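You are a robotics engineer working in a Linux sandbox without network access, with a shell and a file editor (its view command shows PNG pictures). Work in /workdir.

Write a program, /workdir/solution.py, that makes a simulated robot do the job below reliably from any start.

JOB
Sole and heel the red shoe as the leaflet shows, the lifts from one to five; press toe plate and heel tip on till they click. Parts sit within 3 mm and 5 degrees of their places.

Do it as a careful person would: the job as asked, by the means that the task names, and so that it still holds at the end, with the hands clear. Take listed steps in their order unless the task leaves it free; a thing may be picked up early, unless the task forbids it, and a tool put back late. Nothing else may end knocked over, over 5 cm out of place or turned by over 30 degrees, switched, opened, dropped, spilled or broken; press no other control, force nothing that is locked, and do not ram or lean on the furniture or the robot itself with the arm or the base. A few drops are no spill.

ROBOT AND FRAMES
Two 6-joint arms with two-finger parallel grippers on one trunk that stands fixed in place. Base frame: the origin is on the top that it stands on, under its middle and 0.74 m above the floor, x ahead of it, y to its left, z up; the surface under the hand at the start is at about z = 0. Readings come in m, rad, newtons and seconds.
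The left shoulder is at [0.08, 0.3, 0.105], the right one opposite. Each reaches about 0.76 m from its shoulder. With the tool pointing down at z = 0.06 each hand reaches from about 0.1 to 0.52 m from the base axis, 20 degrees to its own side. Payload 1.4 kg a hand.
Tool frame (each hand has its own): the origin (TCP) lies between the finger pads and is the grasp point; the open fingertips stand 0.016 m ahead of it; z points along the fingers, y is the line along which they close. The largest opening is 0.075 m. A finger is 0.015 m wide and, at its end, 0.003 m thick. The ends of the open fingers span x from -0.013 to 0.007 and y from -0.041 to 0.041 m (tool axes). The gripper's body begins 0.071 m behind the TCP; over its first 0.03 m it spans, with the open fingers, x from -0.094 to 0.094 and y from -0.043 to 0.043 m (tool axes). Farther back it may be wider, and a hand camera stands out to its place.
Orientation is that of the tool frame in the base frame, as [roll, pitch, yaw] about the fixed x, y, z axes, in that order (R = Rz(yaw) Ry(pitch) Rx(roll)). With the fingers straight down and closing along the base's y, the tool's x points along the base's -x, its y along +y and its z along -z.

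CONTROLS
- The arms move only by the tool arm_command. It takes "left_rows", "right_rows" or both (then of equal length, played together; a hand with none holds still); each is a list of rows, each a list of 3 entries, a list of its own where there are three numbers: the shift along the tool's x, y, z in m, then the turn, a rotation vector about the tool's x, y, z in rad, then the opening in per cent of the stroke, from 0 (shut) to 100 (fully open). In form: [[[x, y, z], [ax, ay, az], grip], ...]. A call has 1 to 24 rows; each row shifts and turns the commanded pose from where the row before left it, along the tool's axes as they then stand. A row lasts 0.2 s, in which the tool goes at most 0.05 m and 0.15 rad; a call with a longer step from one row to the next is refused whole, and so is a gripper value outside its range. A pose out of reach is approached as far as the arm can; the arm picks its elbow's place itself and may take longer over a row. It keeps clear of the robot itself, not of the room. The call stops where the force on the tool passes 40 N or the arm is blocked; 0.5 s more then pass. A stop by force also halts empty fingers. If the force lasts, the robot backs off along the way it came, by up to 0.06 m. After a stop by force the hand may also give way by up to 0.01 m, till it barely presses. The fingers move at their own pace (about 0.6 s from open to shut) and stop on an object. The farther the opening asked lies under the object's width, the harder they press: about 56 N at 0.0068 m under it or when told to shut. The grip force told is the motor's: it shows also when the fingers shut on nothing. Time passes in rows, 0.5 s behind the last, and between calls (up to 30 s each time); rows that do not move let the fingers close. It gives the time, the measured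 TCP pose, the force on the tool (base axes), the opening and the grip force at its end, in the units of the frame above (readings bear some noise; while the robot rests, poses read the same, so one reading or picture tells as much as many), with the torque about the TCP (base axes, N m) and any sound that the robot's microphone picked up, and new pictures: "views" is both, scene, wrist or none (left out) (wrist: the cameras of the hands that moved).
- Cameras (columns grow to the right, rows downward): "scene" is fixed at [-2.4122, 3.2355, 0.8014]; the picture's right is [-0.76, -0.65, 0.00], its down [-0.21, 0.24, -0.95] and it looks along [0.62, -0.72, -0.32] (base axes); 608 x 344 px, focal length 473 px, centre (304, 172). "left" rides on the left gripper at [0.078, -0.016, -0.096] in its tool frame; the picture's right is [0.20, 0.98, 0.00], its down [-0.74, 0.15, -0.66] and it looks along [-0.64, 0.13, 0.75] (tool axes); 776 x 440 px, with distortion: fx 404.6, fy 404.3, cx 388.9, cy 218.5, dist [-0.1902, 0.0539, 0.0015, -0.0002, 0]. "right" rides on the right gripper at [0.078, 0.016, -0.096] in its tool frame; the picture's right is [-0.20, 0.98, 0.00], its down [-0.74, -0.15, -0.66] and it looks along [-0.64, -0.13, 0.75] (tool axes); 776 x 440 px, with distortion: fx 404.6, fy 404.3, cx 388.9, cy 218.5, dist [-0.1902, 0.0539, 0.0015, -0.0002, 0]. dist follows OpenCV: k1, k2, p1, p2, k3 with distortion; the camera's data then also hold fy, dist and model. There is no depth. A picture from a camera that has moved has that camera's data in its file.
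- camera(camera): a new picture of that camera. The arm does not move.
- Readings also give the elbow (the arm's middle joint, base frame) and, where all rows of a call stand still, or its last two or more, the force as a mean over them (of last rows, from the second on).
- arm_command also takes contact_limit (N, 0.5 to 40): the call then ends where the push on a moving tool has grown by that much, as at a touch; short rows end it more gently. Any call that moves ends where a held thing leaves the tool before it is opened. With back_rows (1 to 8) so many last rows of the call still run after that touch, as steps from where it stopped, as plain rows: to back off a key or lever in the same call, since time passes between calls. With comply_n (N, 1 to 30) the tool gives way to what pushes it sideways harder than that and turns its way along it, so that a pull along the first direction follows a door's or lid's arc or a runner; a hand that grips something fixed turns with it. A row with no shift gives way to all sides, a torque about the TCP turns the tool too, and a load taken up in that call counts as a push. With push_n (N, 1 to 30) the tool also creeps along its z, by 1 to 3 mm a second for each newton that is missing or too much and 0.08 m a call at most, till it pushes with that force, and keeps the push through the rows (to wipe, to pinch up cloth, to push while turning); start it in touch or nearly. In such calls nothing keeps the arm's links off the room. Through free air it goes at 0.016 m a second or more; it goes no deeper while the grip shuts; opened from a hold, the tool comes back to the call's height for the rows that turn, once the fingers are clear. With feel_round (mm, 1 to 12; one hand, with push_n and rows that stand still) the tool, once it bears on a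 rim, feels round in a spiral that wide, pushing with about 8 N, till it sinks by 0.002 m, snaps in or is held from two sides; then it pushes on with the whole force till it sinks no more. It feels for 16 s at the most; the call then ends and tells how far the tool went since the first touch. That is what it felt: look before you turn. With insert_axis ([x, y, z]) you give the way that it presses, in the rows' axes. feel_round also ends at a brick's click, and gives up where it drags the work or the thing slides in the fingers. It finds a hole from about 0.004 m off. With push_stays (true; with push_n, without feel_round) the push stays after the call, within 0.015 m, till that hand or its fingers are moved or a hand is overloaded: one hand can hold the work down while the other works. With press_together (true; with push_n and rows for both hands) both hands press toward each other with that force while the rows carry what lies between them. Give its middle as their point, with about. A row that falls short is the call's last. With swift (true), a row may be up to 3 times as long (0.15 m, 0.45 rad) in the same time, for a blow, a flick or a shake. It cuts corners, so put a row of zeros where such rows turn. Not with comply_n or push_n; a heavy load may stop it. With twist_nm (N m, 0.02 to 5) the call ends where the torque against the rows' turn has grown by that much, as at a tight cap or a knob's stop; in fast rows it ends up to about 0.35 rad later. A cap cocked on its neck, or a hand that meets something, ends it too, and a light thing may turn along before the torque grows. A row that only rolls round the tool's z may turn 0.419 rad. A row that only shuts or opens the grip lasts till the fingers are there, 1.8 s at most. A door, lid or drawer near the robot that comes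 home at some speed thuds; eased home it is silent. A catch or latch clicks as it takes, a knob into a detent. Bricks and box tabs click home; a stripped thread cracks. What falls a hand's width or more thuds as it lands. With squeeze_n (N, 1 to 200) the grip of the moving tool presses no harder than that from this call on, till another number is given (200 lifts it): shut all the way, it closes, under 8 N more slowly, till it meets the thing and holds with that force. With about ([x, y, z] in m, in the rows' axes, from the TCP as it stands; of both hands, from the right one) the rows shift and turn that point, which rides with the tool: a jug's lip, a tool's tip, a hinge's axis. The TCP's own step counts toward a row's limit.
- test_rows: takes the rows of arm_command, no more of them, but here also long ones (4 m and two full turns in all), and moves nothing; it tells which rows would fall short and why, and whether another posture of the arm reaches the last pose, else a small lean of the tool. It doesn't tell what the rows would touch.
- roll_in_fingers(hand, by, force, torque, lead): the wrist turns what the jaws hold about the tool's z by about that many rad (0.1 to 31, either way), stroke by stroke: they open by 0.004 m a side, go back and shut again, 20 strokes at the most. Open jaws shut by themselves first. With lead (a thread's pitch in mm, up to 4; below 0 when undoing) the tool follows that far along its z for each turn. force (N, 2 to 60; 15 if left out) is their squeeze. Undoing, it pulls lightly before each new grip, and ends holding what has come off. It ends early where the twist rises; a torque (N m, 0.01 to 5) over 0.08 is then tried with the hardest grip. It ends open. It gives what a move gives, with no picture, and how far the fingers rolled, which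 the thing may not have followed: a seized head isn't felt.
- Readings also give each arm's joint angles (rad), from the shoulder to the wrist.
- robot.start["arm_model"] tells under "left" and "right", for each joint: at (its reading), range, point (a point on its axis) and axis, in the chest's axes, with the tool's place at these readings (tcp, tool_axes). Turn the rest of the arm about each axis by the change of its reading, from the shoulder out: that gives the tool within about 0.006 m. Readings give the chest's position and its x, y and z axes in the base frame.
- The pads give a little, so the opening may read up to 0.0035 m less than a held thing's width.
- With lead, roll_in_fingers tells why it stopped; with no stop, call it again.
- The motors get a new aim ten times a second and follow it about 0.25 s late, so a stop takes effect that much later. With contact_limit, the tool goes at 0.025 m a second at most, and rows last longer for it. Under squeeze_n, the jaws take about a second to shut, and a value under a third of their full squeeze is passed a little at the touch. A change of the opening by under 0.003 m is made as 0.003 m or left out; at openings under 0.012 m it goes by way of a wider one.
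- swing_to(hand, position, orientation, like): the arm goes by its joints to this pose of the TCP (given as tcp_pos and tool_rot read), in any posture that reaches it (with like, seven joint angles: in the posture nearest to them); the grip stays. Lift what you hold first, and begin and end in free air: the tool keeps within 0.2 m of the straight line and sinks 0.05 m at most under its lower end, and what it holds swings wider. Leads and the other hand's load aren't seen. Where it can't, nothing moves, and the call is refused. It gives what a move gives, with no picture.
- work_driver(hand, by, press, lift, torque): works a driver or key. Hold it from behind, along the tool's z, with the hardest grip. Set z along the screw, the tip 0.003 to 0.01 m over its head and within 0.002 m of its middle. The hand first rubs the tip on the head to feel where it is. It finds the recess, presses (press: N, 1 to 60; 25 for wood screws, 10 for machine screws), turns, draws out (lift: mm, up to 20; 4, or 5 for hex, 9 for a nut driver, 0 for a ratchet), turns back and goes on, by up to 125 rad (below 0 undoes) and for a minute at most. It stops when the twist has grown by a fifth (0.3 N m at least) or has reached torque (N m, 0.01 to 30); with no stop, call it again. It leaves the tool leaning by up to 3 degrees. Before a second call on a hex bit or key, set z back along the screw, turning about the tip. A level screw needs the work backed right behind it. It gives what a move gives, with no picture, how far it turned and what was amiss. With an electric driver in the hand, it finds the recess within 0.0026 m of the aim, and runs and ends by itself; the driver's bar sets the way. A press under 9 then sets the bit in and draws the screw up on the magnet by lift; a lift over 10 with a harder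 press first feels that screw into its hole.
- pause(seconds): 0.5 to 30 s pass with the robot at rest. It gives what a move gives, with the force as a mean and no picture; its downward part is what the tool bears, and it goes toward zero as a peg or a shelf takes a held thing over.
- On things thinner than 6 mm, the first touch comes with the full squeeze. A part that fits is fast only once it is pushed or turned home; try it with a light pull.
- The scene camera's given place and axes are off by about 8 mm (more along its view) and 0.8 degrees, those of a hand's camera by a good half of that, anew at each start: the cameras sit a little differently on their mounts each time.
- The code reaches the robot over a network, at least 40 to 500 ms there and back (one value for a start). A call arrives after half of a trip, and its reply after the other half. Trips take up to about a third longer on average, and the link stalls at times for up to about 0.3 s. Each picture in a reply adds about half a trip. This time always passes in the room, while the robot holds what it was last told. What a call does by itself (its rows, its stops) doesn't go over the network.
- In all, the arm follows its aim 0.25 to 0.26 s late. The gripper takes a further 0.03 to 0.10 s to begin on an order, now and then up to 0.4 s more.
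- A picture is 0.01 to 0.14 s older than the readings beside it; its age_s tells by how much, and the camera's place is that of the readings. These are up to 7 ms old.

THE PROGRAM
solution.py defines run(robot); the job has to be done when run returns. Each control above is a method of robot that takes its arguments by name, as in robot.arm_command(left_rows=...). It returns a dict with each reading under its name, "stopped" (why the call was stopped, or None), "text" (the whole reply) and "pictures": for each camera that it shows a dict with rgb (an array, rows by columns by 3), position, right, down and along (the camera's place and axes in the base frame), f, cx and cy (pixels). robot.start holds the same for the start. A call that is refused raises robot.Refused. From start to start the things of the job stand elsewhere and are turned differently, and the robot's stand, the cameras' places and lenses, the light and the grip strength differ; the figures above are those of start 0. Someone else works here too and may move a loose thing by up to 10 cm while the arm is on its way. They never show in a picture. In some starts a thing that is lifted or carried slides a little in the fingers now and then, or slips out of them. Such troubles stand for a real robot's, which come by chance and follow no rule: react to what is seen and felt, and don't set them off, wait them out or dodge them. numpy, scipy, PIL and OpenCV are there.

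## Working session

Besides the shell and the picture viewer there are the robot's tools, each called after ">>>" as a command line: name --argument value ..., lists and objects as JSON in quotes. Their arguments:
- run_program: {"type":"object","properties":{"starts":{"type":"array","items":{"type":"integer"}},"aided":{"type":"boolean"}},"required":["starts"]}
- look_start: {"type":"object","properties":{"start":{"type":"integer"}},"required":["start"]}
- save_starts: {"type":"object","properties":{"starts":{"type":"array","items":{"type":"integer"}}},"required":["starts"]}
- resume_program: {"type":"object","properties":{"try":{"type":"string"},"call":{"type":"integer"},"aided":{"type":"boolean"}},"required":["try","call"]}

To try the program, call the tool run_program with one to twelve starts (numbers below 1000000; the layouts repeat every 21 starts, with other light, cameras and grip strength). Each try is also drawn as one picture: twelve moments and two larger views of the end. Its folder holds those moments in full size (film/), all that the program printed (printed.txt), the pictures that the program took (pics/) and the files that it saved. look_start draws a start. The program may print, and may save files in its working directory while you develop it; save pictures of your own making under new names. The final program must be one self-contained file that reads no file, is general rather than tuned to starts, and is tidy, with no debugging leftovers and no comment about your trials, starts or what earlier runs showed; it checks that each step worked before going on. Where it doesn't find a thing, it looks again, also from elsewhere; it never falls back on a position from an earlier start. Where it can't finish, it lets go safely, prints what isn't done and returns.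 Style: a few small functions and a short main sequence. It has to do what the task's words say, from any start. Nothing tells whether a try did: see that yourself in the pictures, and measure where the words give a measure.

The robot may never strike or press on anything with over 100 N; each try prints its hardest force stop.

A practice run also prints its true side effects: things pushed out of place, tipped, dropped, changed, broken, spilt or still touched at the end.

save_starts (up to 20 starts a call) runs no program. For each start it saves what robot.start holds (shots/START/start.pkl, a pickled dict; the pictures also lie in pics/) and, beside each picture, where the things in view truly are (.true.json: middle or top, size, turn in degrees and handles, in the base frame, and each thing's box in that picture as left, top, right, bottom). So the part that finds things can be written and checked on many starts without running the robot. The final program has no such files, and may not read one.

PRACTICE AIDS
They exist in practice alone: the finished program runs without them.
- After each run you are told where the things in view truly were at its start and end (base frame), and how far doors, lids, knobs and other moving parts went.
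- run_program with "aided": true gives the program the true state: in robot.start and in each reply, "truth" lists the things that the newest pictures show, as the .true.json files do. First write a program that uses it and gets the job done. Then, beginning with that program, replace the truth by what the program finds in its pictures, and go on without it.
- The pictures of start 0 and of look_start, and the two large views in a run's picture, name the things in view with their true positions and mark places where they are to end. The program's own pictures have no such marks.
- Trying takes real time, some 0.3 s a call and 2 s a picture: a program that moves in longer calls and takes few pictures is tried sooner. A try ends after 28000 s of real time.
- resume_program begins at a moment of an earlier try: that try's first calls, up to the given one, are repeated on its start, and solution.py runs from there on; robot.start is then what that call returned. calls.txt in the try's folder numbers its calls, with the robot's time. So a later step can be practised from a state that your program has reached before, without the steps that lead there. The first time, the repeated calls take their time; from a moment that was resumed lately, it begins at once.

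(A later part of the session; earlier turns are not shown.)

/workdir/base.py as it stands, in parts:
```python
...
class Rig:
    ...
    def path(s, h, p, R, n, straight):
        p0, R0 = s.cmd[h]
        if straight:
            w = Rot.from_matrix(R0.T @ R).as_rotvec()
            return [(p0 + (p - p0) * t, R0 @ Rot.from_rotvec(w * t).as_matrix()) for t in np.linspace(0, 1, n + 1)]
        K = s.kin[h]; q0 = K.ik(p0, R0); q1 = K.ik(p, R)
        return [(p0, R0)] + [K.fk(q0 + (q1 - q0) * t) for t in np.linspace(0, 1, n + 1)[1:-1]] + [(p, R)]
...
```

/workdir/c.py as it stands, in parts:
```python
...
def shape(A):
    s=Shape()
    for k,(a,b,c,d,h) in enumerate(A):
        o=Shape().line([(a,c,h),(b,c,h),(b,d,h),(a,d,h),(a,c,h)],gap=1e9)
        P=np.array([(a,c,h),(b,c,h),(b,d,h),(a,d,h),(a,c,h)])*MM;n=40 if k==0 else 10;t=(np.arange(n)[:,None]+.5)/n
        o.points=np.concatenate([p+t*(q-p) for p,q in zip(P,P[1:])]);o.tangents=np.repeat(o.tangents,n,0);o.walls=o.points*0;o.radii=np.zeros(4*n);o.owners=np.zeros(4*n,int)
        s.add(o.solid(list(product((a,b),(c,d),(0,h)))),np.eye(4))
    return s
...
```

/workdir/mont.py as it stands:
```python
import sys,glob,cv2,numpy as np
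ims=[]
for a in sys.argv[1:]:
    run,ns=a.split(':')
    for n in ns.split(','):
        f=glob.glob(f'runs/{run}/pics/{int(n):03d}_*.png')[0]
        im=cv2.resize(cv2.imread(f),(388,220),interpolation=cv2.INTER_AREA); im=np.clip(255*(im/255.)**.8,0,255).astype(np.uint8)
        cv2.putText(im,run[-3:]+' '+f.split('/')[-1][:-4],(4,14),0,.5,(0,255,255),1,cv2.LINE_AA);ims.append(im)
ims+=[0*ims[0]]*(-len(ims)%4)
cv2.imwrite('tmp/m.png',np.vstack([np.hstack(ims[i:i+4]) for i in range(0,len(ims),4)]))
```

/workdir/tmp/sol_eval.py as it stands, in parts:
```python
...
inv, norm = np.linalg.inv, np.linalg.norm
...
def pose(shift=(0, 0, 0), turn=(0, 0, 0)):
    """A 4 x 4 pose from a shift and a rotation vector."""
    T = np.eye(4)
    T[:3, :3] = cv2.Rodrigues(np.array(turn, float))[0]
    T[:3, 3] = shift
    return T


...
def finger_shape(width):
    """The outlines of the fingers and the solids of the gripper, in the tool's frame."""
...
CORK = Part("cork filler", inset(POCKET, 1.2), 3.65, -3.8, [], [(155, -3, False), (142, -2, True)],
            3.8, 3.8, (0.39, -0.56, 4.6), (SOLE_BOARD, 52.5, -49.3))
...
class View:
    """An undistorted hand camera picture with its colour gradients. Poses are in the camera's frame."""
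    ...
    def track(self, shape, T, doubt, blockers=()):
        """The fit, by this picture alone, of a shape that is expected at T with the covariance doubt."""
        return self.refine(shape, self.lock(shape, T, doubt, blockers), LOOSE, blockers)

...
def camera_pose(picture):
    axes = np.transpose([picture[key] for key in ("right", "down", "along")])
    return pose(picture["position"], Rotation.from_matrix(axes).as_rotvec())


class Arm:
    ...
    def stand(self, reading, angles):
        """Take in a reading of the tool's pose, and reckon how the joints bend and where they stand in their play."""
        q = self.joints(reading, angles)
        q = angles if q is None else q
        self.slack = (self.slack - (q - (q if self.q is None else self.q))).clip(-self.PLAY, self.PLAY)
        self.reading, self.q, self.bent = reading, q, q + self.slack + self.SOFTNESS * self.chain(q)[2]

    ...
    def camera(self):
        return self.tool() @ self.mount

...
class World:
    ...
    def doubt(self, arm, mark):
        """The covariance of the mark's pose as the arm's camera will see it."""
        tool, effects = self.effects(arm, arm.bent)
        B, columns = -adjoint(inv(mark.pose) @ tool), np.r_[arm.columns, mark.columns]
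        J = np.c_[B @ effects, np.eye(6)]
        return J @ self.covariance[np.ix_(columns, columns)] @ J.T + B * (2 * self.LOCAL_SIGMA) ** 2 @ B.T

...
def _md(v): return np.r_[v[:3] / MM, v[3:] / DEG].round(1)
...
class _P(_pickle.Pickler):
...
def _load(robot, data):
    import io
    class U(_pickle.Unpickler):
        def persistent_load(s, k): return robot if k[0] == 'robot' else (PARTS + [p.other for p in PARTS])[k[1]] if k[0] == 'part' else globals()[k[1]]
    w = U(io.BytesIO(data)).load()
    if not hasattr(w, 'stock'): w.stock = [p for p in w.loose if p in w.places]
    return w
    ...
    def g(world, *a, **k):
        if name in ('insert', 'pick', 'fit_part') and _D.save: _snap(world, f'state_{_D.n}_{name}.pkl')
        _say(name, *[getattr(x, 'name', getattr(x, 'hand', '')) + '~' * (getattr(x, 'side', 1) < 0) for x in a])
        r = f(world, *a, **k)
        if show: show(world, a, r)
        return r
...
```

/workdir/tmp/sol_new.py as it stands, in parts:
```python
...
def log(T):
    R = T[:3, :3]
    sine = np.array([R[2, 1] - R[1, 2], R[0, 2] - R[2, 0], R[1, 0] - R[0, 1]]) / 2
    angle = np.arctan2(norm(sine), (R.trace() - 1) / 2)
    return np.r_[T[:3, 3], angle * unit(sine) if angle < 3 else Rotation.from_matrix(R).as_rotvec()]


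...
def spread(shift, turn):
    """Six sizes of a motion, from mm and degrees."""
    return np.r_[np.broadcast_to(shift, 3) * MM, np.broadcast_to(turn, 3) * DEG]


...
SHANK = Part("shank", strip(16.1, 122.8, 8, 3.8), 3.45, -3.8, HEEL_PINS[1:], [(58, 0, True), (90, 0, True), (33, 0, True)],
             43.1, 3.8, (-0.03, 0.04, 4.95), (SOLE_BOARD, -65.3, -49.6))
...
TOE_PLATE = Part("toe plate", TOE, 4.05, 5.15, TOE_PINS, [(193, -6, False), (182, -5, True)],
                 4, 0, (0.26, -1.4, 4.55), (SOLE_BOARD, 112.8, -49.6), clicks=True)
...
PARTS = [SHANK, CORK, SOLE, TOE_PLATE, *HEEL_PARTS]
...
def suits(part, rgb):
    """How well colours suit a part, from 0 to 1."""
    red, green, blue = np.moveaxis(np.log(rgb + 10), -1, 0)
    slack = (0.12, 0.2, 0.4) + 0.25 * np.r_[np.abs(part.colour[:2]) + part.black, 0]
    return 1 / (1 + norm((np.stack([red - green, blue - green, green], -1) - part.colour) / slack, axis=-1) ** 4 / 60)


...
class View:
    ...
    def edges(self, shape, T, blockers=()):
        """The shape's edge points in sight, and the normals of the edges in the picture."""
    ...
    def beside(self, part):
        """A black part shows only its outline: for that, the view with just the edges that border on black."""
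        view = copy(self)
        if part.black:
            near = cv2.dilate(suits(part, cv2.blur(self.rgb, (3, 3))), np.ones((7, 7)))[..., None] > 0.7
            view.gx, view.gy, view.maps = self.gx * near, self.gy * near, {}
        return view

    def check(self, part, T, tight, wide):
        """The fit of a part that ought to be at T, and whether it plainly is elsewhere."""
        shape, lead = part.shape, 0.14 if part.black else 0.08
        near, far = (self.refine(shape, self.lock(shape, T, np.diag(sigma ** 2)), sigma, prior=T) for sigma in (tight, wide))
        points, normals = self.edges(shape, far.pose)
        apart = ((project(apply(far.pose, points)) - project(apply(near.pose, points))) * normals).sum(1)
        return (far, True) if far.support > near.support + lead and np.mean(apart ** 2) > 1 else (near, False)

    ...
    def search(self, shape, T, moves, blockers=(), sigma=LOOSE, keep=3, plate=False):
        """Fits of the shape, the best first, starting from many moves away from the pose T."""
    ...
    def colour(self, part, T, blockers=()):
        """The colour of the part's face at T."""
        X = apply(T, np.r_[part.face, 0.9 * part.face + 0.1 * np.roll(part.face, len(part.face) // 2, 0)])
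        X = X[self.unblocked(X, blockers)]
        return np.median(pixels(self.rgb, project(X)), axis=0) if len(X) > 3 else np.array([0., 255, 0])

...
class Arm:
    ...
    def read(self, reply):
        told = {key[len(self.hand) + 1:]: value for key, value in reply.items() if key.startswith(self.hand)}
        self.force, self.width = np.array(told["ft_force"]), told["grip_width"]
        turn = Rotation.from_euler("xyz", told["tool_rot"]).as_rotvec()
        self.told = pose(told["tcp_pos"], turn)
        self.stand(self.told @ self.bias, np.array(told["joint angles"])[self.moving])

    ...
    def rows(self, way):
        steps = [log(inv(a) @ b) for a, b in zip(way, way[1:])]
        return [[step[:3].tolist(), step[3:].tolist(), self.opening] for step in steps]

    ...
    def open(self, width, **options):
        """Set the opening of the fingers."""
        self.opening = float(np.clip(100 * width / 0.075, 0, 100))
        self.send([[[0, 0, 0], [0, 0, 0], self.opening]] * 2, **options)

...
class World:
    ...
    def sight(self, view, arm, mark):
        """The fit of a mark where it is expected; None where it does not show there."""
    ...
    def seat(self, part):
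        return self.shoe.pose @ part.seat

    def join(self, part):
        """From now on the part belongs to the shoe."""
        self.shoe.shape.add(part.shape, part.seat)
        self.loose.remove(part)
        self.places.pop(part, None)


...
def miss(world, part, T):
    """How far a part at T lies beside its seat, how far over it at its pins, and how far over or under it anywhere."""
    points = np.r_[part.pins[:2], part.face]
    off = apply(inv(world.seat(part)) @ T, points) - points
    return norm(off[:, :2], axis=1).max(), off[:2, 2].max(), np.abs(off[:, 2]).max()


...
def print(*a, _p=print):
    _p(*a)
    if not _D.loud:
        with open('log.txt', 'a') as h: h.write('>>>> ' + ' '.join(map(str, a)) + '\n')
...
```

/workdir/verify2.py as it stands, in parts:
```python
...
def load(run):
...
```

```bash
cd /workdir; cat moved.py; ls runs/065_start148 | grep -v '^o[0-9]' | grep -v state_ ; python - <<'E'
import pickle
L=pickle.load(open('runs/065_start148/log.pkl','rb'))
for i,(n,kw,r) in enumerate(L):
    if i>650:
        for x in r.get('truth',[]) or []:
            if x['name']=='rubber heel tip': print(i,n,x['centre'],x.get('tilt'),x.get('yaw'))
print(L[657][2]['left_tcp_pos'],L[658][2]['left_tcp_pos'])
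E
```

```text
import pickle,sys,glob,numpy as np
for d in sorted(glob.glob(f'runs/{sys.argv[1]}_start*')):
    L=pickle.load(open(d+'/log.pkl','rb')); first=[]; worst={}
    for i,(n,kw,r) in enumerate(L):
        for x in r.get('truth') or []:
            if x['name'] in('parts board','leaflet'):
                c=np.array(x['centre']); k=next((k for k,(nm,f) in enumerate(first) if nm==x['name'] and np.linalg.norm(f-c)<.2),None)
                if k is None: first.append((x['name'],c)); continue
                m=round(float(np.linalg.norm(first[k][1]-c))*1e3)
                if m>worst.get(k,(2,))[0]: worst[k]=(m,x['name'],i)
    print(d[5:],len(L),'calls; moved',list(worst.values()))
calls.txt
film
film.png
log.pkl
log.txt
pics
printed.txt
solution.py
651 camera [0.341, 0.197, 0.163] 3 -86.0
652 arm_command [0.341, 0.197, 0.163] 3 -86.0
653 camera [0.341, 0.197, 0.163] 3 -86.0
654 arm_command [0.341, 0.195, 0.165] 3 -86.0
655 camera [0.341, 0.195, 0.165] 3 -86.0
656 arm_command [0.341, 0.195, 0.165] 3 -86.0
657 camera [0.341, 0.195, 0.165] 3 -86.0
658 arm_command [0.341, 0.196, 0.159] 0 -90.0
659 arm_command [0.341, 0.196, 0.159] 0 -90.0
660 arm_command [0.341, 0.196, 0.159] 0 -90.0
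661 arm_command [0.341, 0.196, 0.159] 0 -90.0
662 arm_command [0.341, 0.196, 0.159] 0 -90.0
663 arm_command [0.341, 0.196, 0.159] 0 -90.0
664 camera [0.341, 0.196, 0.159] 0 -90.0
665 arm_command [0.341, 0.196, 0.159] 0 -90.0
666 camera [0.341, 0.196, 0.159] 0 -90.0
667 arm_command [0.341, 0.196, 0.159] 0 -90.0
668 camera [0.341, 0.196, 0.159] 0 -90.0
669 arm_command [0.341, 0.196, 0.159] 0 -90.0
670 camera [0.341, 0.196, 0.159] 0 -90.0
671 arm_command [0.341, 0.196, 0.159] 0 -90.0
672 camera [0.341, 0.196, 0.159] 0 -90.0
673 arm_command [0.341, 0.196, 0.159] 0 -90.0
674 camera [0.341, 0.196, 0.159] 0 -90.0
675 arm_command [0.341, 0.196, 0.159] 0 -90.0
676 camera [0.341, 0.196, 0.159] 0 -90.0
677 arm_command [0.341, 0.196, 0.159] 0 -90.0
678 camera [0.341, 0.196, 0.159] 0 -90.0
679 arm_command [0.341, 0.196, 0.159] 0 -90.0
680 camera [0.341, 0.196, 0.159] 0 -90.0
681 arm_command [0.341, 0.196, 0.159] 0 -90.0
682 camera [0.341, 0.196, 0.159] 0 -90.0
683 arm_command [0.341, 0.196, 0.159] 0 -90.0
684 camera [0.341, 0.196, 0.159] 0 -90.0
685 arm_command [0.341, 0.196, 0.159] 0 -90.0
686 camera [0.341, 0.196, 0.159] 0 -90.0
687 arm_command [0.341, 0.196, 0.159] 0 -90.0
688 arm_command [0.341, 0.196, 0.159] 0 -90.0
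689 camera [0.341, 0.196, 0.159] 0 -90.0
690 arm_command [0.341, 0.196, 0.159] 0 -90.0
691 arm_command [0.341, 0.196, 0.159] 0 -90.0
740 camera [0.341, 0.196, 0.159] 0 -90.0
741 arm_command [0.341, 0.196, 0.159] 0 -90.0
742 camera [0.341, 0.196, 0.159] 0 -90.0
743 arm_command [0.341, 0.196, 0.159] 0 -90.0
744 camera [0.341, 0.196, 0.159] 0 -90.0
745 arm_command [0.341, 0.196, 0.159] 0 -90.0
746 camera [0.341, 0.196, 0.159] 0 -90.0
747 arm_command [0.341, 0.196, 0.159] 0 -90.0
748 camera [0.341, 0.196, 0.159] 0 -90.0
749 arm_command [0.341, 0.196, 0.159] 0 -90.0
750 camera [0.341, 0.196, 0.159] 0 -90.0
751 arm_command [0.341, 0.196, 0.159] 0 -90.0
767 camera [0.341, 0.196, 0.159] 0 -90.0
768 arm_command [0.341, 0.196, 0.159] 0 -90.0
771 camera [0.341, 0.196, 0.159] 0 -90.0
772 arm_command [0.341, 0.196, 0.159] 0 -90.0Traceback (most recent call last):
  File "<stdin>", line 7, in <module>
KeyError: 'left_tcp_pos'
```

```bash
cd /workdir; python - <<'E'
import pickle
L=pickle.load(open('runs/065_start141/log.pkl','rb'))
for i in range(155,191):
    n,kw,r=L[i]
    c=[x for x in r.get('truth',[]) or [] if x['name']=='cork filler']
    print(i,n,r.get('left_tcp_pos'),r.get('left_grip_width'),r.get('left_ft_force'),[(x['centre'],x.get('tilt'),x['yaw']) for x in c], str(r.get('stopped'))[:20])
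E
python mont.py 065_start141:$(ls runs/065_start141/pics | grep png | awk -F_ '{print $1+0}' | awk '$1>165 && $1<260' | head -0 | tr '\n' ',')1 2>/dev/null; python - <<'E'
import cv2,numpy as np,glob
def f(n): 
    im=cv2.imread(f'/workdir/runs/065_start141/o{n:03d}.jpg'); im=np.clip(255*(im/255.)**.7,0,255).astype(np.uint8); return cv2.resize(im[30:400,220:720],None,fx=1.1,fy=1.1)
ims=[f(n) for n in (155,167,169,180,182,184)]
cv2.imwrite('/workdir/tmp/m.png',np.vstack([np.hstack(ims[:3]),np.hstack(ims[3:])]))
E
```

```text
155 camera None None None [([0.339, 0.053, 0.155], 1, -90.0)] None
156 arm_command [0.34, 0.0534, 0.1705] 0.0485 [-1.1, 0.3, 3.9] [([0.339, 0.053, 0.155], 1, -90.0)] None
157 arm_command [0.3402, 0.0524, 0.1708] 0.0564 [0.8, -1.5, 5.2] [([0.338, 0.054, 0.153], 5, -90.0)] None
158 arm_command [0.3402, 0.0525, 0.1899] 0.0566 [-4.0, 3.5, -3.9] [([0.338, 0.054, 0.153], 5, -90.0)] None
159 arm_command [0.3407, 0.0525, 0.1907] 0.075 [-3.5, 3.2, -3.0] [([0.338, 0.054, 0.153], 5, -90.0)] None
160 camera None None None [([0.338, 0.054, 0.153], 5, -90.0)] None
161 arm_command [0.3378, 0.0733, 0.1943] 0.075 [-4.6, 2.1, -3.3] [([0.338, 0.054, 0.153], 5, -90.0)] None
162 arm_command [0.3379, 0.0729, 0.1945] 0.0651 [-2.9, 1.2, -2.4] [([0.338, 0.054, 0.153], 5, -90.0)] None
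163 camera None None None [([0.338, 0.054, 0.153], 5, -90.0)] None
164 arm_command [0.3367, 0.0719, 0.1769] 0.0651 [2.7, -1.8, 0.9] [([0.338, 0.054, 0.153], 5, -90.0)] None
165 camera None None None [([0.338, 0.054, 0.153], 5, -90.0)] None
166 arm_command [0.3372, 0.071, 0.1735] 0.0651 [1.8, -2.2, 2.0] [([0.338, 0.054, 0.153], 5, -90.0)] None
167 camera None None None [([0.338, 0.054, 0.153], 5, -90.0)] None
168 arm_command [0.3376, 0.0711, 0.1704] 0.0651 [4.8, -1.4, 6.4] [([0.338, 0.054, 0.153], 5, -90.0)] None
169 camera None None None [([0.338, 0.054, 0.153], 5, -90.0)] None
170 arm_command [0.3376, 0.071, 0.1702] 0.0651 [-0.6, 0.7, 2.1] [([0.338, 0.054, 0.153], 5, -90.0)] None
171 arm_command [0.3371, 0.0709, 0.1701] 0.0515 [-2.0, 1.6, 2.1] [([0.339, 0.053, 0.153], 5, -90.0)] None
172 arm_command [0.337, 0.0707, 0.17] 0.0605 [-1.7, 1.0, 2.2] [([0.339, 0.053, 0.153], 5, -90.0)] None
173 arm_command [0.3374, 0.0699, 0.1902] 0.0605 [-4.2, 2.4, -5.4] [([0.339, 0.053, 0.153], 5, -90.0)] None
174 arm_command [0.3372, 0.07, 0.1895] 0.0745 [0.0, 0.3, 0.1] [([0.339, 0.053, 0.153], 5, -90.0)] None
175 camera None None None [([0.339, 0.053, 0.153], 5, -90.0)] None
176 arm_command [0.3391, 0.0518, 0.196] 0.0745 [-3.2, 4.2, -3.5] [([0.339, 0.053, 0.153], 5, -90.0)] None
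177 arm_command [0.3392, 0.052, 0.1961] 0.0614 [-0.1, -0.7, -0.1] [([0.339, 0.053, 0.153], 5, -90.0)] None
178 camera None None None [([0.339, 0.053, 0.153], 5, -90.0)] None
179 arm_command [0.3383, 0.0508, 0.1793] 0.0614 [-2.0, 4.2, -2.7] [([0.339, 0.053, 0.153], 5, -90.0)] None
180 camera None None None [([0.339, 0.053, 0.153], 5, -90.0)] None
181 arm_command [0.3388, 0.0522, 0.1762] 0.0614 [-2.4, 2.6, -1.0] [([0.339, 0.053, 0.153], 5, -90.0)] stopped in row 2 (le
182 camera None None None [([0.339, 0.053, 0.153], 5, -90.0)] None
183 arm_command [0.339, 0.0523, 0.176] 0.0614 [-2.8, 3.3, -2.2] [([0.339, 0.053, 0.153], 5, -90.0)] stopped in row 2 (le
184 camera None None None [([0.339, 0.053, 0.153], 5, -90.0)] None
185 arm_command [0.3388, 0.0522, 0.1763] 0.0614 [-2.5, 3.2, -2.1] [([0.339, 0.053, 0.153], 5, -90.0)] stopped in row 2 (le
186 arm_command [0.3393, 0.0523, 0.1757] 0.0455 [0.9, -1.9, 0.9] [([0.339, 0.053, 0.153], 5, -90.0)] None
187 arm_command [0.3393, 0.0521, 0.1755] 0.0584 [0.9, 0.4, -0.2] [([0.339, 0.053, 0.153], 5, -90.0)] None
188 arm_command [0.3399, 0.0519, 0.1953] 0.0584 [-3.5, 3.1, -3.1] [([0.339, 0.053, 0.153], 5, -90.0)] None
189 arm_command [0.3404, 0.0524, 0.1958] 0.0745 [-1.7, 2.9, -2.3] [([0.339, 0.053, 0.153], 5, -90.0)] None
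190 camera None None None [([0.339, 0.053, 0.153], 5, -90.0)] None
```

View /workdir/tmp/m.png

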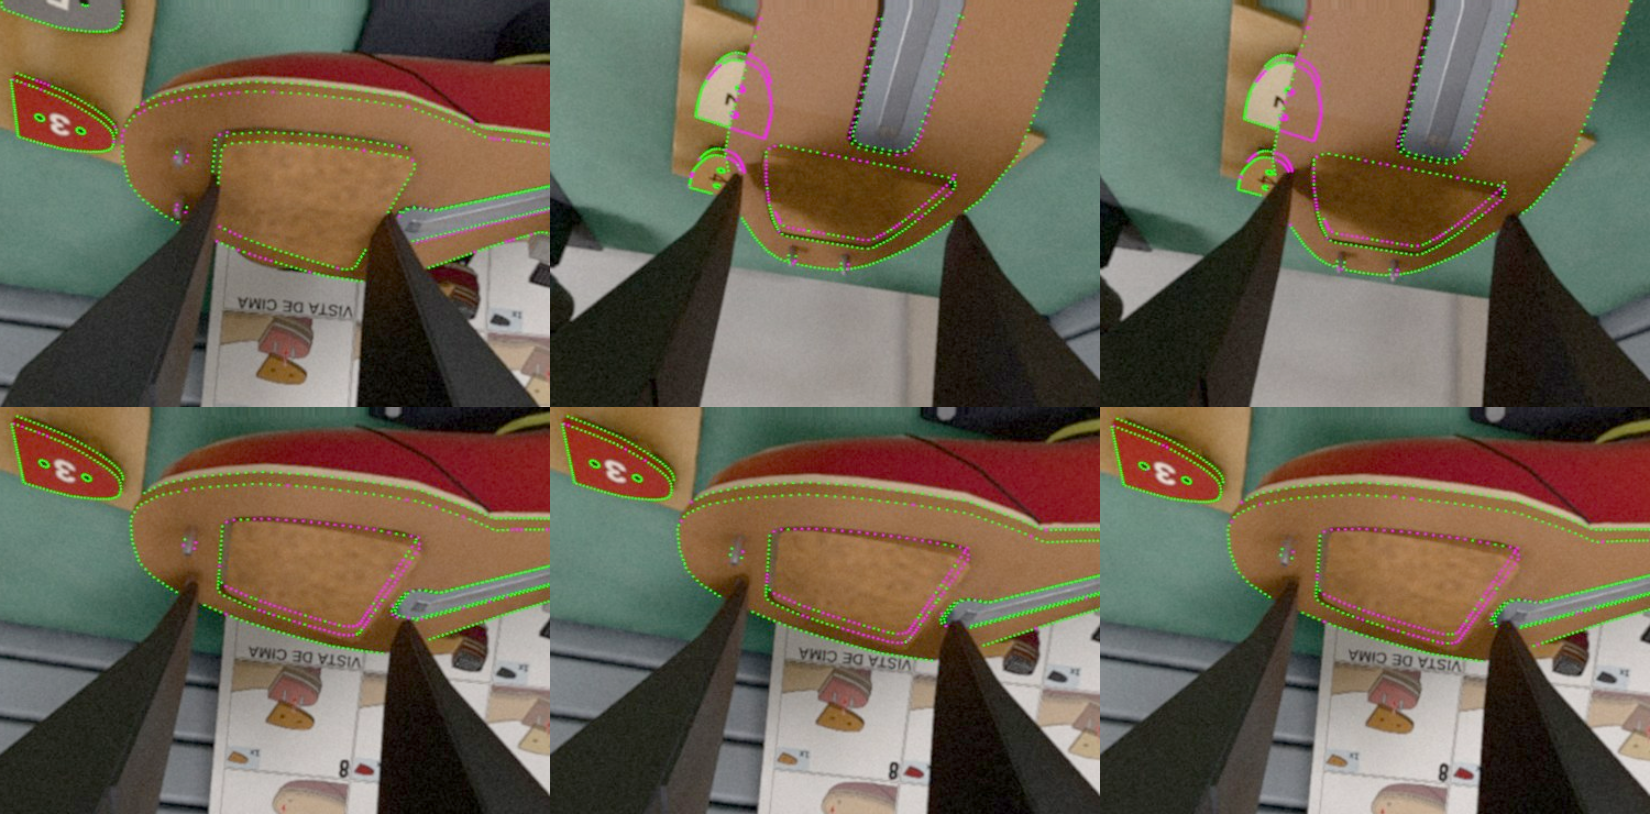

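```bash
cd /workdir; cat > tmp/corkstat.py <<'E'
import glob,re
for f in sorted(glob.glob('runs/0[456]*/log.txt')):
    t=open(f).read().split('\n'); on=False; rows=[]
    for i,l in enumerate(t):
        if 'lower cork' in l: on=True; rows=[]
        elif on and 'lower ->' in l:
            on=False
            ins=next((x for x in t[i:i+8] if 'inspected' in x),'')
            m=re.search(r'seat \[(.*?)\]( T\[(.*?)\])?',rows[-1]); F=re.search(r'F \[(.*?)\]',rows[-1]).group(1).split()
            print(f[5:-8].ljust(14),len(rows),' '.join(m.group(1).split()).ljust(34),'T',' '.join((m.group(3) or '').split()).ljust(14),'Fz',F[2],ins.split()[5] if ins else '')
        elif on and 'seat' in l: rows.append(l)
E
python tmp/corkstat.py | tail -62
```

```text
040_start71    15 -1.3 -0.9 4.4 0.1 -0.2 -0.1        T -0.9 -0.6 4.4  Fz 0.6 False
040_start72    3 -0.4 0.1 3.8 -0. 0.1 0.            T 0.1 0.4 4.4    Fz 6.9 True
040_start73    3 -0. 0.5 4.2 0.6 -0.3 -0.1          T 0.1 0.4 4.4    Fz 3.5 True
040_start74    4 -0.3 0.1 4.4 0.2 -0. -0.           T 0.1 -0.6 4.4   Fz 8.4 True
040_start75    3 0.4 0.4 5. 0.7 -0.3 0.             T 0.1 25.4 5.4   Fz 8. True
040_start76    5 0. -0.4 4. 0. -0.2 -0.1            T 0.1 -0.6 4.4   Fz 9. True
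040_start77    5 0.5 -0.2 5.2 0.5 -0.5 -0.2         T 1.1 -0.6 5.4   Fz 10.4 True
040_start78    14 -1. -0.7 4.9 0.4 -0.6 -0.1         T -0.9 -0.6 5.4  Fz 11.4 True
047_start88    3 -0. 0.1 4.8 0.5 -0.3 0.1           T 0.1 -0.6 4.4   Fz 11.2 True
047_start89    3 -0.4 0.3 4.3 0.4 -0. 0.            T 0.1 0.4 4.4    Fz 10.1 True
047_start90    5 -0.6 0. 4.3 0.4 -0.2 0.1           T -0.9 -0.6 4.4  Fz 10.3 True
047_start91    3 0.2 0.3 4.3 0.2 -0.2 -0.           T 0.1 -0.6 4.4   Fz 8.2 True
047_start92    5 -0.1 -0.3 4.9 0.2 -0.2 -0.         T 0.1 -0.6 4.4   Fz 7.6 True
047_start93    5 0. -0.2 4.1 -0.2 0.2 0.1           T 0.1 -0.6 4.4   Fz 7.8 True
047_start94    4 -0.1 -0.5 4.2 -0.1 0. -0.3         T 0.1 -0.6 4.4   Fz 5. True
047_start95    10 -0.2 -0. 4.8 0.1 -0. -0.1          T 0.1 -0.6 5.4   Fz 2.3 True
053_start100   5 -0.1 0.5 4.3 0.7 -0.5 -0.2         T 0.1 -0.6 4.4   Fz 10.1 True
053_start101   3 -0.3 -0.1 5.6 0.5 -0.4 -0.1        T 0.1 -0.6 5.4   Fz 8.8 True
053_start96    3 -0.3 0.3 4.5 0.5 0. 0.1            T 0.1 0.4 4.4    Fz 8.1 True
053_start97    5 -0.4 0.4 4.3 0.1 0.1 0.            T 0.1 0.4 4.4    Fz 10. True
053_start98    3 -0.1 -0.2 5.6 0.6 -0.4 -0.2        T 0.1 -0.6 5.4   Fz 7.3 True
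056_start102   5 -0.1 -0.6 4.4 0.4 -0.5 -0.         T 0.1 -0.6 4.4   Fz 11. True
056_start103   8 0.4 0.3 5.1 0.9 -0.5 -0.1          T 0.1 0.4 4.4    Fz 11. True
056_start105   9 -0.7 -0.9 3.8 0.2 -0.2 -0.         T -0.9 -1.6 4.4  Fz 7.9 True
056_start106   5 -0.1 -0.3 5.1 0.2 -0.4 0.          T 0.1 -0.6 5.4   Fz 8.9 True
056_start107   4 -0.2 0. 4.9 0.8 -0.5 -0.           T 0.1 0.4 4.4    Fz 10.9 True
056_start108   3 0.1 0.4 4.7 0.4 -0.1 -0.           T 0.1 0.4 4.4    Fz 7.8 True
059_start109   4 0.3 0.2 3.6 0.4 -0.1 0.2           T 0.1 0.4 3.4    Fz 7.1 True
059_start110   5 -0. 0.1 3.8 0.5 -0.3 0.1           T 0.1 -0.6 4.4   Fz 1.2 True
059_start111   4 -0.2 0.2 4.4 0.4 -0.2 -0.1         T 0.1 0.4 4.4    Fz 7.4 True
059_start113   3 -0.1 0.1 5.5 0.5 -0.4 -0.          T 0.1 -0.6 5.4   Fz 11.1 True
059_start115   3 -0.5 0.2 4.1 0.4 -0.2 -0.          T -0.9 0.4 4.4   Fz 9.8 True
059_start116   4 0.2 0.4 5. 0.6 -0.1 0.             T 0.1 0.4 5.4    Fz 8.8 True
065_start138   5 -0.2 0.1 4.3 0.4 -0.1 0.           T 0.1 0.4 4.4    Fz 8.1 True
065_start139   5 -0.1 0.6 4.1 0.4 -0.1 -0.          T 0.1 0.4 4.4    Fz 9.8 False
065_start140   4 0.6 0.1 2.8 -0. -0.3 0.1           T 1.1 -0.6 3.4   Fz 8.4 True
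065_start141   14 -1. -0.7 4.3 0.1 0.1 0.2           T -0.9 -0.6 4.4  Fz 10.7 False
065_start142   5 0.1 0.2 2.9 0.2 -0. 0.1            T 0.1 -0.6 3.4   Fz 8.4 True
065_start143   11 -0.8 -0.1 4.5 0.2 -0.2 0.2         T -0.9 -0.6 4.4  Fz 10. True
065_start144   5 -0.1 -0.1 4.5 0.3 -0.4 0.          T 0.1 -0.6 4.4   Fz 9.4 False
065_start145   3 0.4 0.1 4.2 0.4 -0.4 0.1           T 0.1 -0.6 4.4   Fz 9.2 True
065_start147   5 -0.2 -0.1 5.2 0.8 -0.6 -0.1        T 0.1 -0.6 5.4   Fz 13.8 True
065_start148   3 -0.1 0.4 5.3 0.7 -0.4 0.2          T 0.1 0.4 5.4    Fz 10.4 True
```

```bash
cd /workdir; cat resm.sh ex19.py ex21.py build.sh; cat tmp/p115.py | head -40; ls runs/065_start157 | grep state_ | sort -t_ -k2 -n | head; sed -n 85,95p runs/065_start157/calls.txt | cut -c1-140
```

```text
#!/bin/bash
# ./resm.sh ex.py RUN:CALL:STATEFILE:K ... : one dev build for several resumes, told apart by the robot's time
cd /workdir
python - "$@" <<'PY'
import sys,base64,zlib
out={}
for a in sys.argv[2:]:
    run,call,state,k=a.split(':')
    t=float(open(f'runs/{run}/calls.txt').read().split('\n')[int(call)-1].split()[1])
    out[t]=(base64.b64encode(zlib.compress(open(f'runs/{run}/state_{state}.pkl','rb').read())).decode(),int(k))
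open('tmp/_state.py','w').write(f'''
import base64 as _b, zlib as _z
_STATES={out!r}
def _run(robot):
    global _K
    d,_K=_STATES[min(_STATES,key=lambda t:abs(t-robot.start['time']))]
    _go(_load(robot, _z.decompress(_b.b64decode(d))))
''')
PY
./build.sh dev tmp/_state.py $1

def _go(world):
    _D.loud=False;_D.save=True;_D.world=world;r=world.left.robot
    for a in world.arms: a.read(r.start);a.aim=a.reading;a.limits[0]=-1.45,1.45
    part=PARTS[_K]
    recover(world)
    try: fit_part(world,part);print('DONE',_terr(part) if part in _D.truth else '')
    except Failed as e: print('FAILED',e)

_route = route
def route(world, arm, q, least):
    st = _route(world, arm, q, least); full = [arm.q, *st]; ends = arm.tool(), arm.tool(q); gaps = []
    for k, (a, b) in enumerate(zip(full, full[1:])):
        for t in np.linspace(0, 1, 11)[1:]:
            A = arm.tool(a + t * (b - a))
            if min(norm(A[:3, 3] - e[:3, 3]) for e in ends) > .025: gaps.append((clearance(world, arm, A), k, t, A[:3, 3]))
    if gaps:
        g = min(gaps, key=lambda g: g[0])
        if g[0] < .009:
            _say('  TIGHT', arm.hand, getattr(arm.held, 'name', None), round(g[0] * 1e3, 1), f'seg {g[1]}/{len(st)} t {g[2]:.1f}', (g[3] * 1e3).round(), 'ends', *[((e[:3, 3] * 1e3).round(), round(1e3 * clearance(world, arm, e))) for e in ends])
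            if g[0] < .004: _snap(world, f'tight_{_D.n}.pkl')
    return st
#!/bin/bash
# ./build.sh [dev]
cd /workdir
python - "$@" <<'PY'
import glob,sys
fs=sorted(glob.glob('src/[a-y]_*.py'))+(['src/z_dev.py'] if 'dev' in sys.argv else [])
s='\n\n\n'.join(open(f).read().strip('\n') for f in fs)+'\n'
for a in sys.argv[1:]:
    if a.endswith('.py'): s+=open(a).read()
open('solution.py','w').write(s);compile(s,'solution.py','exec');print(len(s.split('\n')),'lines')
PY
import runpy,numpy as np,pickle,sys
G=runpy.run_path('tmp/sol_eval.py'); g=G['run'].__globals__; globals().update(G); g['_D'].save=False; g['_say']=lambda *a:0
import builtins; print=builtins.print
np.set_printoptions(precision=3,suppress=True,linewidth=200)
run,n=sys.argv[1],int(sys.argv[2])
L=pickle.load(open(f'runs/{run}/log.pkl','rb'))
w=_load(None,open(f'runs/{run}/state_{n}_insert.pkl','rb').read()); arm=w.left
print('limits',arm.limits.T, 'shoe',log(w.shoe.pose))
name,kw,r=L[n+1]; rows=kw['left_rows']; print(len(rows),[l for l in r['text'].split('\n') if 'stop' in l or 'back' in l or 'hard' in l], r['left_joint angles'], r['left_tcp_pos'],r['left_ft_force'])
T=arm.chain(arm.q)[0]; q=arm.q
for k,row in enumerate(rows):
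    T=T@exp(np.r_[row[0],row[1]]); q=arm.joints(T,q); A=arm.tool(q); P=apply(A@arm.grasp,arm.held.shape.points); H=apply(A,hand_points(round(arm.width,3))[0])
    print(k+1,q,A[:3,3],'load gap',round(w.distances(P).min(),3),'toe',P[arm.held.shape.points[:,0].argmax()],'hand gap',round(w.distances(H).min(),3),'maxx',H[:,0].max().round(3))
state_32_fit_part.pkl
state_40_pick.pkl
state_55_insert.pkl
state_85_fit_part.pkl
state_90_pick.pkl
state_118_pick.pkl
state_148_pick.pkl
state_176_pick.pkl
state_204_pick.pkl
state_232_pick.pkl
85 106.6 s camera
86 112.1 s arm_command
87 112.2 s camera
88 114.5 s arm_command
89 114.6 s camera
90 115.3 s test_rows
91 116.4 s arm_command
92 119.7 s arm_command
93 119.8 s camera
94 121.2 s arm_command
95 122.2 s arm_command
```

```bash
cd /workdir; ./build.sh dev >/dev/null; cp solution.py tmp/sol_eval.py; cat > tmp/H.py <<'E'
import runpy,numpy as np,pickle,sys,glob,cv2,os,builtins
G=runpy.run_path('/workdir/tmp/sol_eval.py'); g=G['run'].__globals__; globals().update(G); g['_D'].save=False; g['_say']=lambda *a:0
print=builtins.print; _load=G['_load']; _md=G['_md']
np.set_printoptions(precision=2,suppress=True,linewidth=200)
class Run:
    def __init__(s,run):
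        s.run=run; s.L=pickle.load(open(f'runs/{run}/log.pkl','rb'))
        cams=[i for i,(n,kw,r) in enumerate(s.L) if n=='camera']
        fs=[f for f in sorted(glob.glob(f'runs/{run}/pics/*.png'),key=lambda f:int(os.path.basename(f).split('_')[0])) if not os.path.basename(f).startswith('000')]
        s.files=dict(zip(cams,fs)); s.ok=len(cams)==len(fs)
    def picture(s,i):
        n,kw,r=s.L[i]; p=dict(r['pictures'][kw['camera']]); p['rgb']=cv2.imread(s.files[i])[:,:,::-1].copy(); return p
    def state(s,name): 
        w=_load(None,open(f'runs/{s.run}/state_{name}.pkl','rb').read()); return w
    def states(s,kind): return sorted(int(f.split('_')[-2-kind.count('_')]) for f in glob.glob(f'runs/{s.run}/state_*_{kind}.pkl'))
    def snap(s,w,arm,i,lo):
        for k in range(lo+1,i):
            r=s.L[k][2]
            if s.L[k][0]=='arm_command': arm.read(r)
        p=s.picture(i); arm.stand(camera_pose(p)@inv(arm.told_mount),arm.q); arm.bias=inv(arm.told)@arm.reading
        v=View(p); v.blockers=[(finger_shape(arm.width),inv(arm.mount))]; return v
E
cat > tmp/faint.py <<'E'
exec(open('tmp/H.py').read())
from copy import copy
R=Run('065_start157'); print(R.ok)
for n in R.states('pick')[1:6]:
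    w=R.state(f'{n}_pick'); arm=w.left; v=R.snap(w,arm,n+3,n); mark=w.places[CORK]
    for gain in 1,1.5,2,3:
        u=copy(v); u.gx,u.gy,u.maps=v.gx*gain,v.gy*gain,{}
        T=inv(arm.camera())@mark.pose; f=u.track(mark.shape,T,2*w.doubt(arm,mark))
        rng=np.random.default_rng(0); fs=[]
        for k in range(25):
            a=rng.uniform(0,6.3); d=rng.uniform(.008,.06); f2=u.track(mark.shape,T@pose((d*np.cos(a),d*np.sin(a),0)),2*w.doubt(arm,mark)); fs.append(f2.support)
        print(n,gain,round(f.support,2),round(f.weakest,2),_md(log(inv(T)@f.pose)),'false',np.percentile(fs,(50,90,100)))
E
python tmp/faint.py
```

```text
True
90 1 0.48 0.44 [ 0.2 -0.5  0.6  1.1 -0.8  0.2] false [0.12 0.22 0.24]
90 1.5 0.58 0.53 [ 0.2 -0.5  0.5  1.2 -0.9  0.1] false [0.16 0.26 0.3 ]
90 2 0.63 0.57 [ 0.2 -0.5  0.5  1.2 -0.8  0.1] false [0.19 0.28 0.36]
90 3 0.69 0.61 [ 0.2 -0.5  0.5  1.2 -0.8  0.1] false [0.24 0.31 0.44]
118 1 0.44 0.35 [ 0.9 -0.5 -0.1  0.6 -0.6 -0. ] false [0.11 0.2  0.26]
118 1.5 0.53 0.47 [ 0.9 -0.6 -0.1  0.6 -0.6 -0.1] false [0.15 0.22 0.28]
118 2 0.57 0.51 [ 0.9 -0.6 -0.   0.5 -0.8 -0.1] false [0.18 0.27 0.29]
118 3 0.64 0.58 [ 0.9 -0.6 -0.   0.5 -0.8 -0.1] false [0.22 0.3  0.33]
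148 1 0.45 0.33 [-0.2 -0.1  0.4  0.7 -0.3  0.3] false [0.11 0.2  0.25]
148 1.5 0.53 0.43 [-0.2 -0.1  0.4  0.8 -0.6  0.2] false [0.15 0.24 0.28]
148 2 0.59 0.51 [-0.2 -0.1  0.4  0.7 -0.5  0.2] false [0.18 0.28 0.3 ]
148 3 0.65 0.58 [-0.2 -0.1  0.4  0.7 -0.5  0.2] false [0.22 0.31 0.33]
176 1 0.45 0.35 [ 0.2 -0.6 -0.7  0.8 -0.6  0.1] false [0.11 0.2  0.25]
176 1.5 0.54 0.46 [ 0.2 -0.6 -0.7  0.9 -0.7  0. ] false [0.15 0.25 0.28]
176 2 0.58 0.51 [ 0.2 -0.6 -0.7  0.8 -0.7  0. ] false [0.18 0.28 0.32]
176 3 0.63 0.56 [ 0.2 -0.6 -0.7  0.8 -0.7  0. ] false [0.24 0.31 0.39]
204 1 0.45 0.4 [-0.1 -0.8 -0.7  0.6 -0.6  0.1] false [0.11 0.21 0.25]
204 1.5 0.53 0.49 [-0.1 -0.9 -0.7  0.5 -0.7  0.1] false [0.15 0.23 0.27]
204 2 0.59 0.54 [-0.1 -0.8 -0.7  0.7 -0.7  0.1] false [0.19 0.26 0.29]
204 3 0.64 0.58 [-0.1 -0.8 -0.8  0.7 -0.7  0.1] false [0.23 0.29 0.32]
```

```bash
cd /workdir; cat > tmp/seatstat.py <<'E'
exec(open('tmp/H.py').read())
from collections import defaultdict
S=defaultdict(list)
tight=spread((0.5,0.5,0.3),(0.3,0.3,1))
for run in sorted(glob.glob('runs/065_*')+glob.glob('runs/059_*')+glob.glob('runs/056_*')):
    try: R=Run(run[5:])
    except Exception as e: continue
    if not R.ok: continue
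    for k,n in enumerate(R.states('fit_part')):
        if not k or n not in R.files: continue
        w=R.state(f'{n}_fit_part'); arm=w.left; v=R.snap(w,arm,n,n)
        for kind,part in ('full',PARTS[k-1]),('empty',PARTS[k]):
            T=inv(arm.camera())@w.seat(part)
            f,_=v.beside(part).check(part,T,tight,spread(2,4))
            b,_,o=miss(w,part,arm.camera()@f.pose)
            S[part.name,kind].append((f.support,float(suits(part,v.colour(part,f.pose))),f.share,b*1e3,o*1e3))
for p in PARTS:
    for kind in 'full','empty':
        a=np.array(S[p.name,kind])
        if len(a): print(p.name.ljust(12),kind.ljust(6),len(a),'support',np.percentile(a[:,0],(0,50,100)),'colour',np.percentile(a[:,1],(0,50,100)),'share',a[:,2].min().round(2),'pass',int(((a[:,0]>.55)&(a[:,3]<2)&(a[:,4]<1.5)).sum()),'pass+col',int(((a[:,0]>.55)&(a[:,1]>.6)).sum()))
E
timeout 560 python tmp/seatstat.py
```

```text
shank        full   11 support [0.85 0.91 0.94] colour [0.18 0.93 1.  ] share 0.81 pass 11 pass+col 9
cork filler  full   9 support [0.62 0.74 0.76] colour [0.96 1.   1.  ] share 1.26 pass 9 pass+col 9
cork filler  empty  11 support [0. 0. 0.] colour [0. 0. 0.] share 0.0 pass 0 pass+col 0
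sole         full   9 support [0.77 0.84 0.89] colour [0.95 1.   1.  ] share 0.55 pass 9 pass+col 9
sole         empty  9 support [0.46 0.52 0.75] colour [0.72 0.91 0.98] share 0.44 pass 0 pass+col 3
toe plate    full   9 support [0.77 0.8  0.86] colour [1. 1. 1.] share 1.16 pass 9 pass+col 9
toe plate    empty  9 support [0. 0. 0.] colour [0. 0. 0.] share 0.0 pass 0 pass+col 0
lift 1       full   9 support [0.65 0.74 0.77] colour [1. 1. 1.] share 1.2 pass 9 pass+col 9
lift 1       empty  9 support [0.35 0.41 0.54] colour [0.42 0.64 0.84] share 0.75 pass 0 pass+col 0
lift 2       full   9 support [0.65 0.68 0.79] colour [1. 1. 1.] share 1.22 pass 9 pass+col 9
lift 2       empty  9 support [0.57 0.7  0.74] colour [0.05 0.09 0.12] share 1.19 pass 0 pass+col 0
lift 3       full   9 support [0.65 0.77 0.79] colour [0.99 1.   1.  ] share 1.25 pass 9 pass+col 9
lift 3       empty  9 support [0.46 0.53 0.72] colour [0.09 0.12 0.14] share 1.21 pass 0 pass+col 0
lift 4       full   9 support [0.65 0.76 0.81] colour [1. 1. 1.] share 1.25 pass 9 pass+col 9
lift 4       empty  9 support [0.51 0.67 0.77] colour [0.05 0.06 0.13] share 1.23 pass 0 pass+col 0
lift 5       full   9 support [0.65 0.74 0.8 ] colour [1. 1. 1.] share 1.26 pass 9 pass+col 9
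lift 5       empty  9 support [0.47 0.63 0.73] colour [0.23 0.27 0.34] share 1.26 pass 0 pass+col 0
heel tip     empty  9 support [0.   0.03 0.07] colour [0.09 0.12 0.17] share 0.98 pass 0 pass+col 0
```

```bash
cd /workdir; cat > tmp/seatstat2.py <<'E'
exec(open('tmp/H.py').read())
from collections import defaultdict
S=defaultdict(list)
tight=spread((0.5,0.5,0.3),(0.3,0.3,1))
for run in sorted(glob.glob('runs/065_*')):
    R=Run(run[5:]); n=R.states('fit_part')[0]
    w=R.state(f'{n}_fit_part'); arm=w.left; lo=0
    for i in [i for i in R.files if i<n and R.L[i][1]['camera']=='left'][2:]:
        v=R.snap(w,arm,i,lo); lo=i; arm.local=np.eye(4)
        fs=w.sight(v,arm,w.shoe)
        if not fs: continue
        for part in SHANK,CORK,TOE_PLATE:
            T=fs.pose@part.seat
            f,_=v.check(part,T,tight,spread(2,4))
            b,_,o=miss(w,part,w.shoe.pose@inv(fs.pose)@f.pose)
            if f.share>.5: S[part.name].append((f.support,float(suits(part,v.colour(part,f.pose))),f.share,b*1e3,o*1e3))
for p,a in S.items():
    a=np.array(a); ok=(a[:,0]>.55)&(a[:,3]<2)&(a[:,4]<1.5)
    print(p.ljust(12),len(a),'support',np.percentile(a[:,0],(0,50,100)),'colour',np.percentile(a[:,1],(0,50,90,100)),'pass',ok.sum(),'pass+col',(ok&(a[:,1]>.6)).sum())
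E
timeout 560 python tmp/seatstat2.py; python - <<'E'
import cv2,numpy as np
def f(r,n): 
    im=cv2.imread(f'/workdir/runs/065_start{r}/o{n:03d}.jpg'); return cv2.resize(im,None,fx=.8,fy=.8)
cv2.imwrite('/workdir/tmp/m.png',np.vstack([np.hstack([f(157,8),f(157,12)]),np.hstack([f(148,668),f(148,670)])]))
E
```

```text
shank        66 support [0.35 0.57 0.75] colour [0.05 0.77 0.87 0.9 ] pass 13 pass+col 13
cork filler  54 support [0.47 0.58 0.89] colour [0.56 0.83 0.9  0.98] pass 20 pass+col 20
toe plate    44 support [0.23 0.56 0.72] colour [0.23 0.83 0.85 0.9 ] pass 0 pass+col 0
```

View /workdir/tmp/m.png

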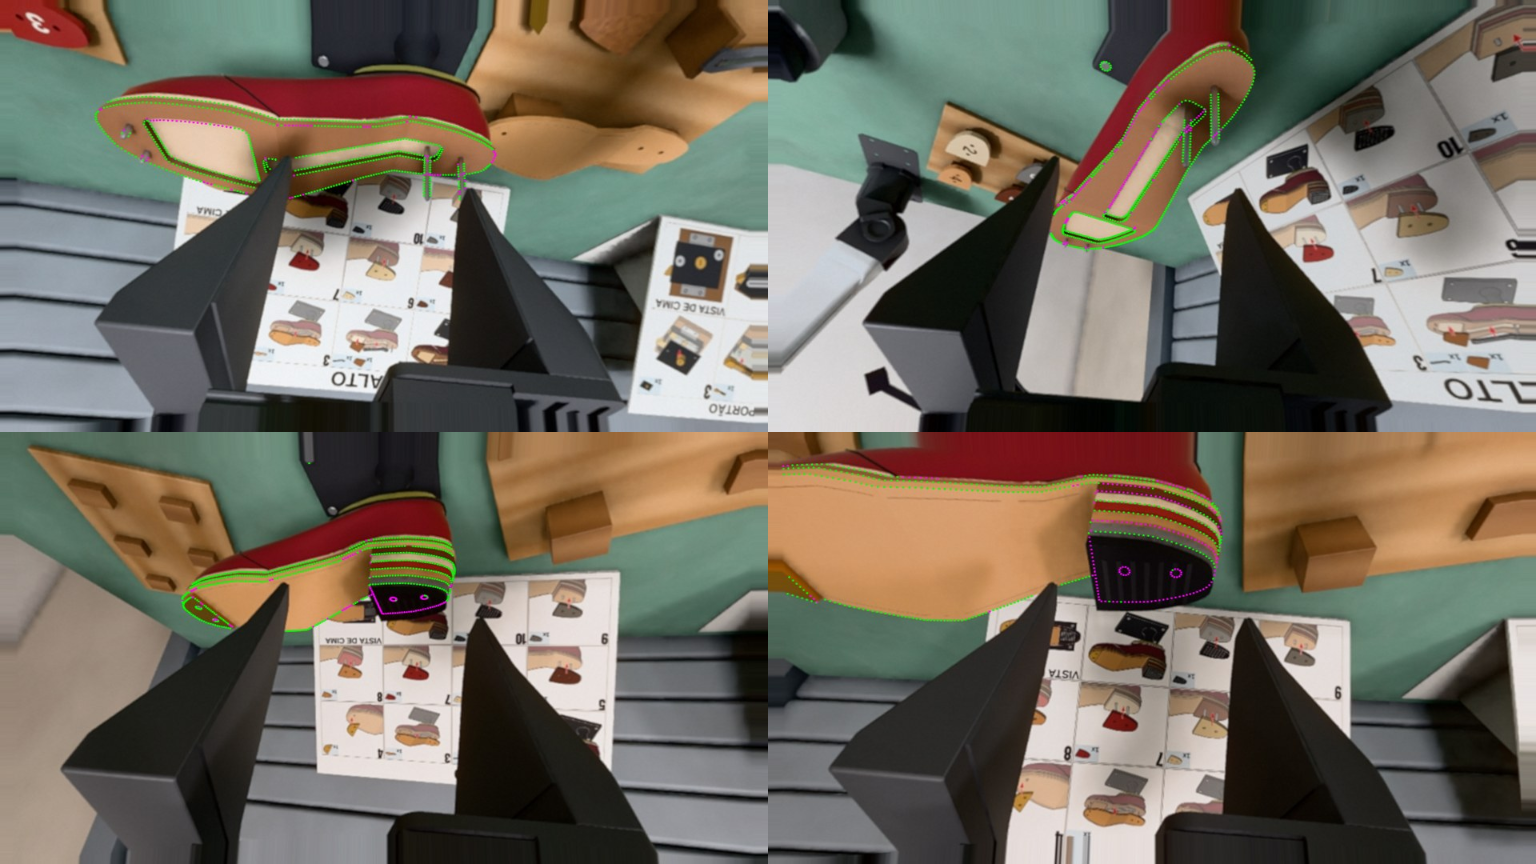

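```bash
cd /workdir; cat > tmp/seatstat3.py <<'E'
exec(open('tmp/H.py').read())
for run in sorted(glob.glob('runs/065_*')):
    R=Run(run[5:]); ns=R.states('fit_part'); n=ns[0]
    w=R.state(f'{n}_fit_part'); arm=w.left; lo=0; out={}
    def tint(c): r,g_,b=np.log(c+10); return b-r
    cams=[i for i in R.files if R.L[i][1]['camera']=='left']
    empty=[i for i in cams if i<n][2:]
    sets=[('empty',empty,(SHANK,CORK),w)]
    if len(ns)>1: sets+=[('full',[ns[1]],(SHANK,),R.state(f'{ns[1]}_fit_part'))]
    if len(ns)>2:
        m=[k for k in R.states('insert') if k>ns[2]][0]
        sets+=[('full',[ns[2]],(SHANK,CORK),R.state(f'{ns[2]}_fit_part'))]
    for kind,ii,parts,w in sets:
        arm=w.left; lo=0 if kind=='empty' else ii[0]
        for i in ii:
            v=R.snap(w,arm,i,lo); lo=i; arm.local=np.eye(4); fs=w.sight(v,arm,w.shoe)
            if not fs: continue
            for part in parts:
                T=fs.pose@part.seat
                if len(v.edges(part.shape,T)[0])>.5*(part.shape.slants<=0).sum(): out.setdefault((part.name[:4],kind),[]).append(tint(v.colour(part,T)))
    print(run[5:],*[f'{k[0]} {k[1]} {np.min(a):.2f}..{np.max(a):.2f} |' for k,a in sorted(out.items())])
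E
timeout 560 python tmp/seatstat3.py
```

```text
065_start138 cork empty -0.44..-0.33 | cork full -0.95..-0.95 | shan empty -0.46..-0.35 | shan full 0.04..0.09 |
065_start139 cork empty -0.73..-0.36 | cork full -1.18..-1.18 | shan empty -0.59..-0.39 | shan full -0.03..-0.03 |
065_start140 cork empty -0.31..-0.29 | cork full -0.84..-0.84 | shan empty -0.36..-0.31 | shan full 0.05..0.13 |
065_start141 cork empty -0.37..-0.36 | shan empty -0.61..-0.38 | shan full 0.15..0.15 |
065_start142 cork empty -0.50..-0.36 | cork full -0.84..-0.84 | shan empty -0.48..-0.38 | shan full -0.05..0.02 |
065_start143 cork empty -0.35..-0.31 | cork full -0.89..-0.89 | shan empty -0.58..-0.33 | shan full 0.07..0.08 |
065_start144 cork empty -0.48..-0.39 | cork full -1.33..-1.33 | shan empty -0.80..-0.40 | shan full -0.10..-0.10 |
065_start145 cork empty -0.38..-0.36 | cork full -0.88..-0.88 | shan empty -0.48..-0.35 | shan full -0.02..0.01 |
065_start147 cork empty -0.38..-0.34 | cork full -1.02..-1.02 | shan empty -0.62..-0.37 | shan full 0.02..0.07 |
065_start148 cork empty -0.51..-0.38 | cork full -0.89..-0.89 | shan empty -0.47..-0.40 | shan full -0.05..0.03 |
065_start157 cork empty -0.32..-0.27 | shan empty -0.46..-0.29 | shan full 0.10..0.10 |
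```

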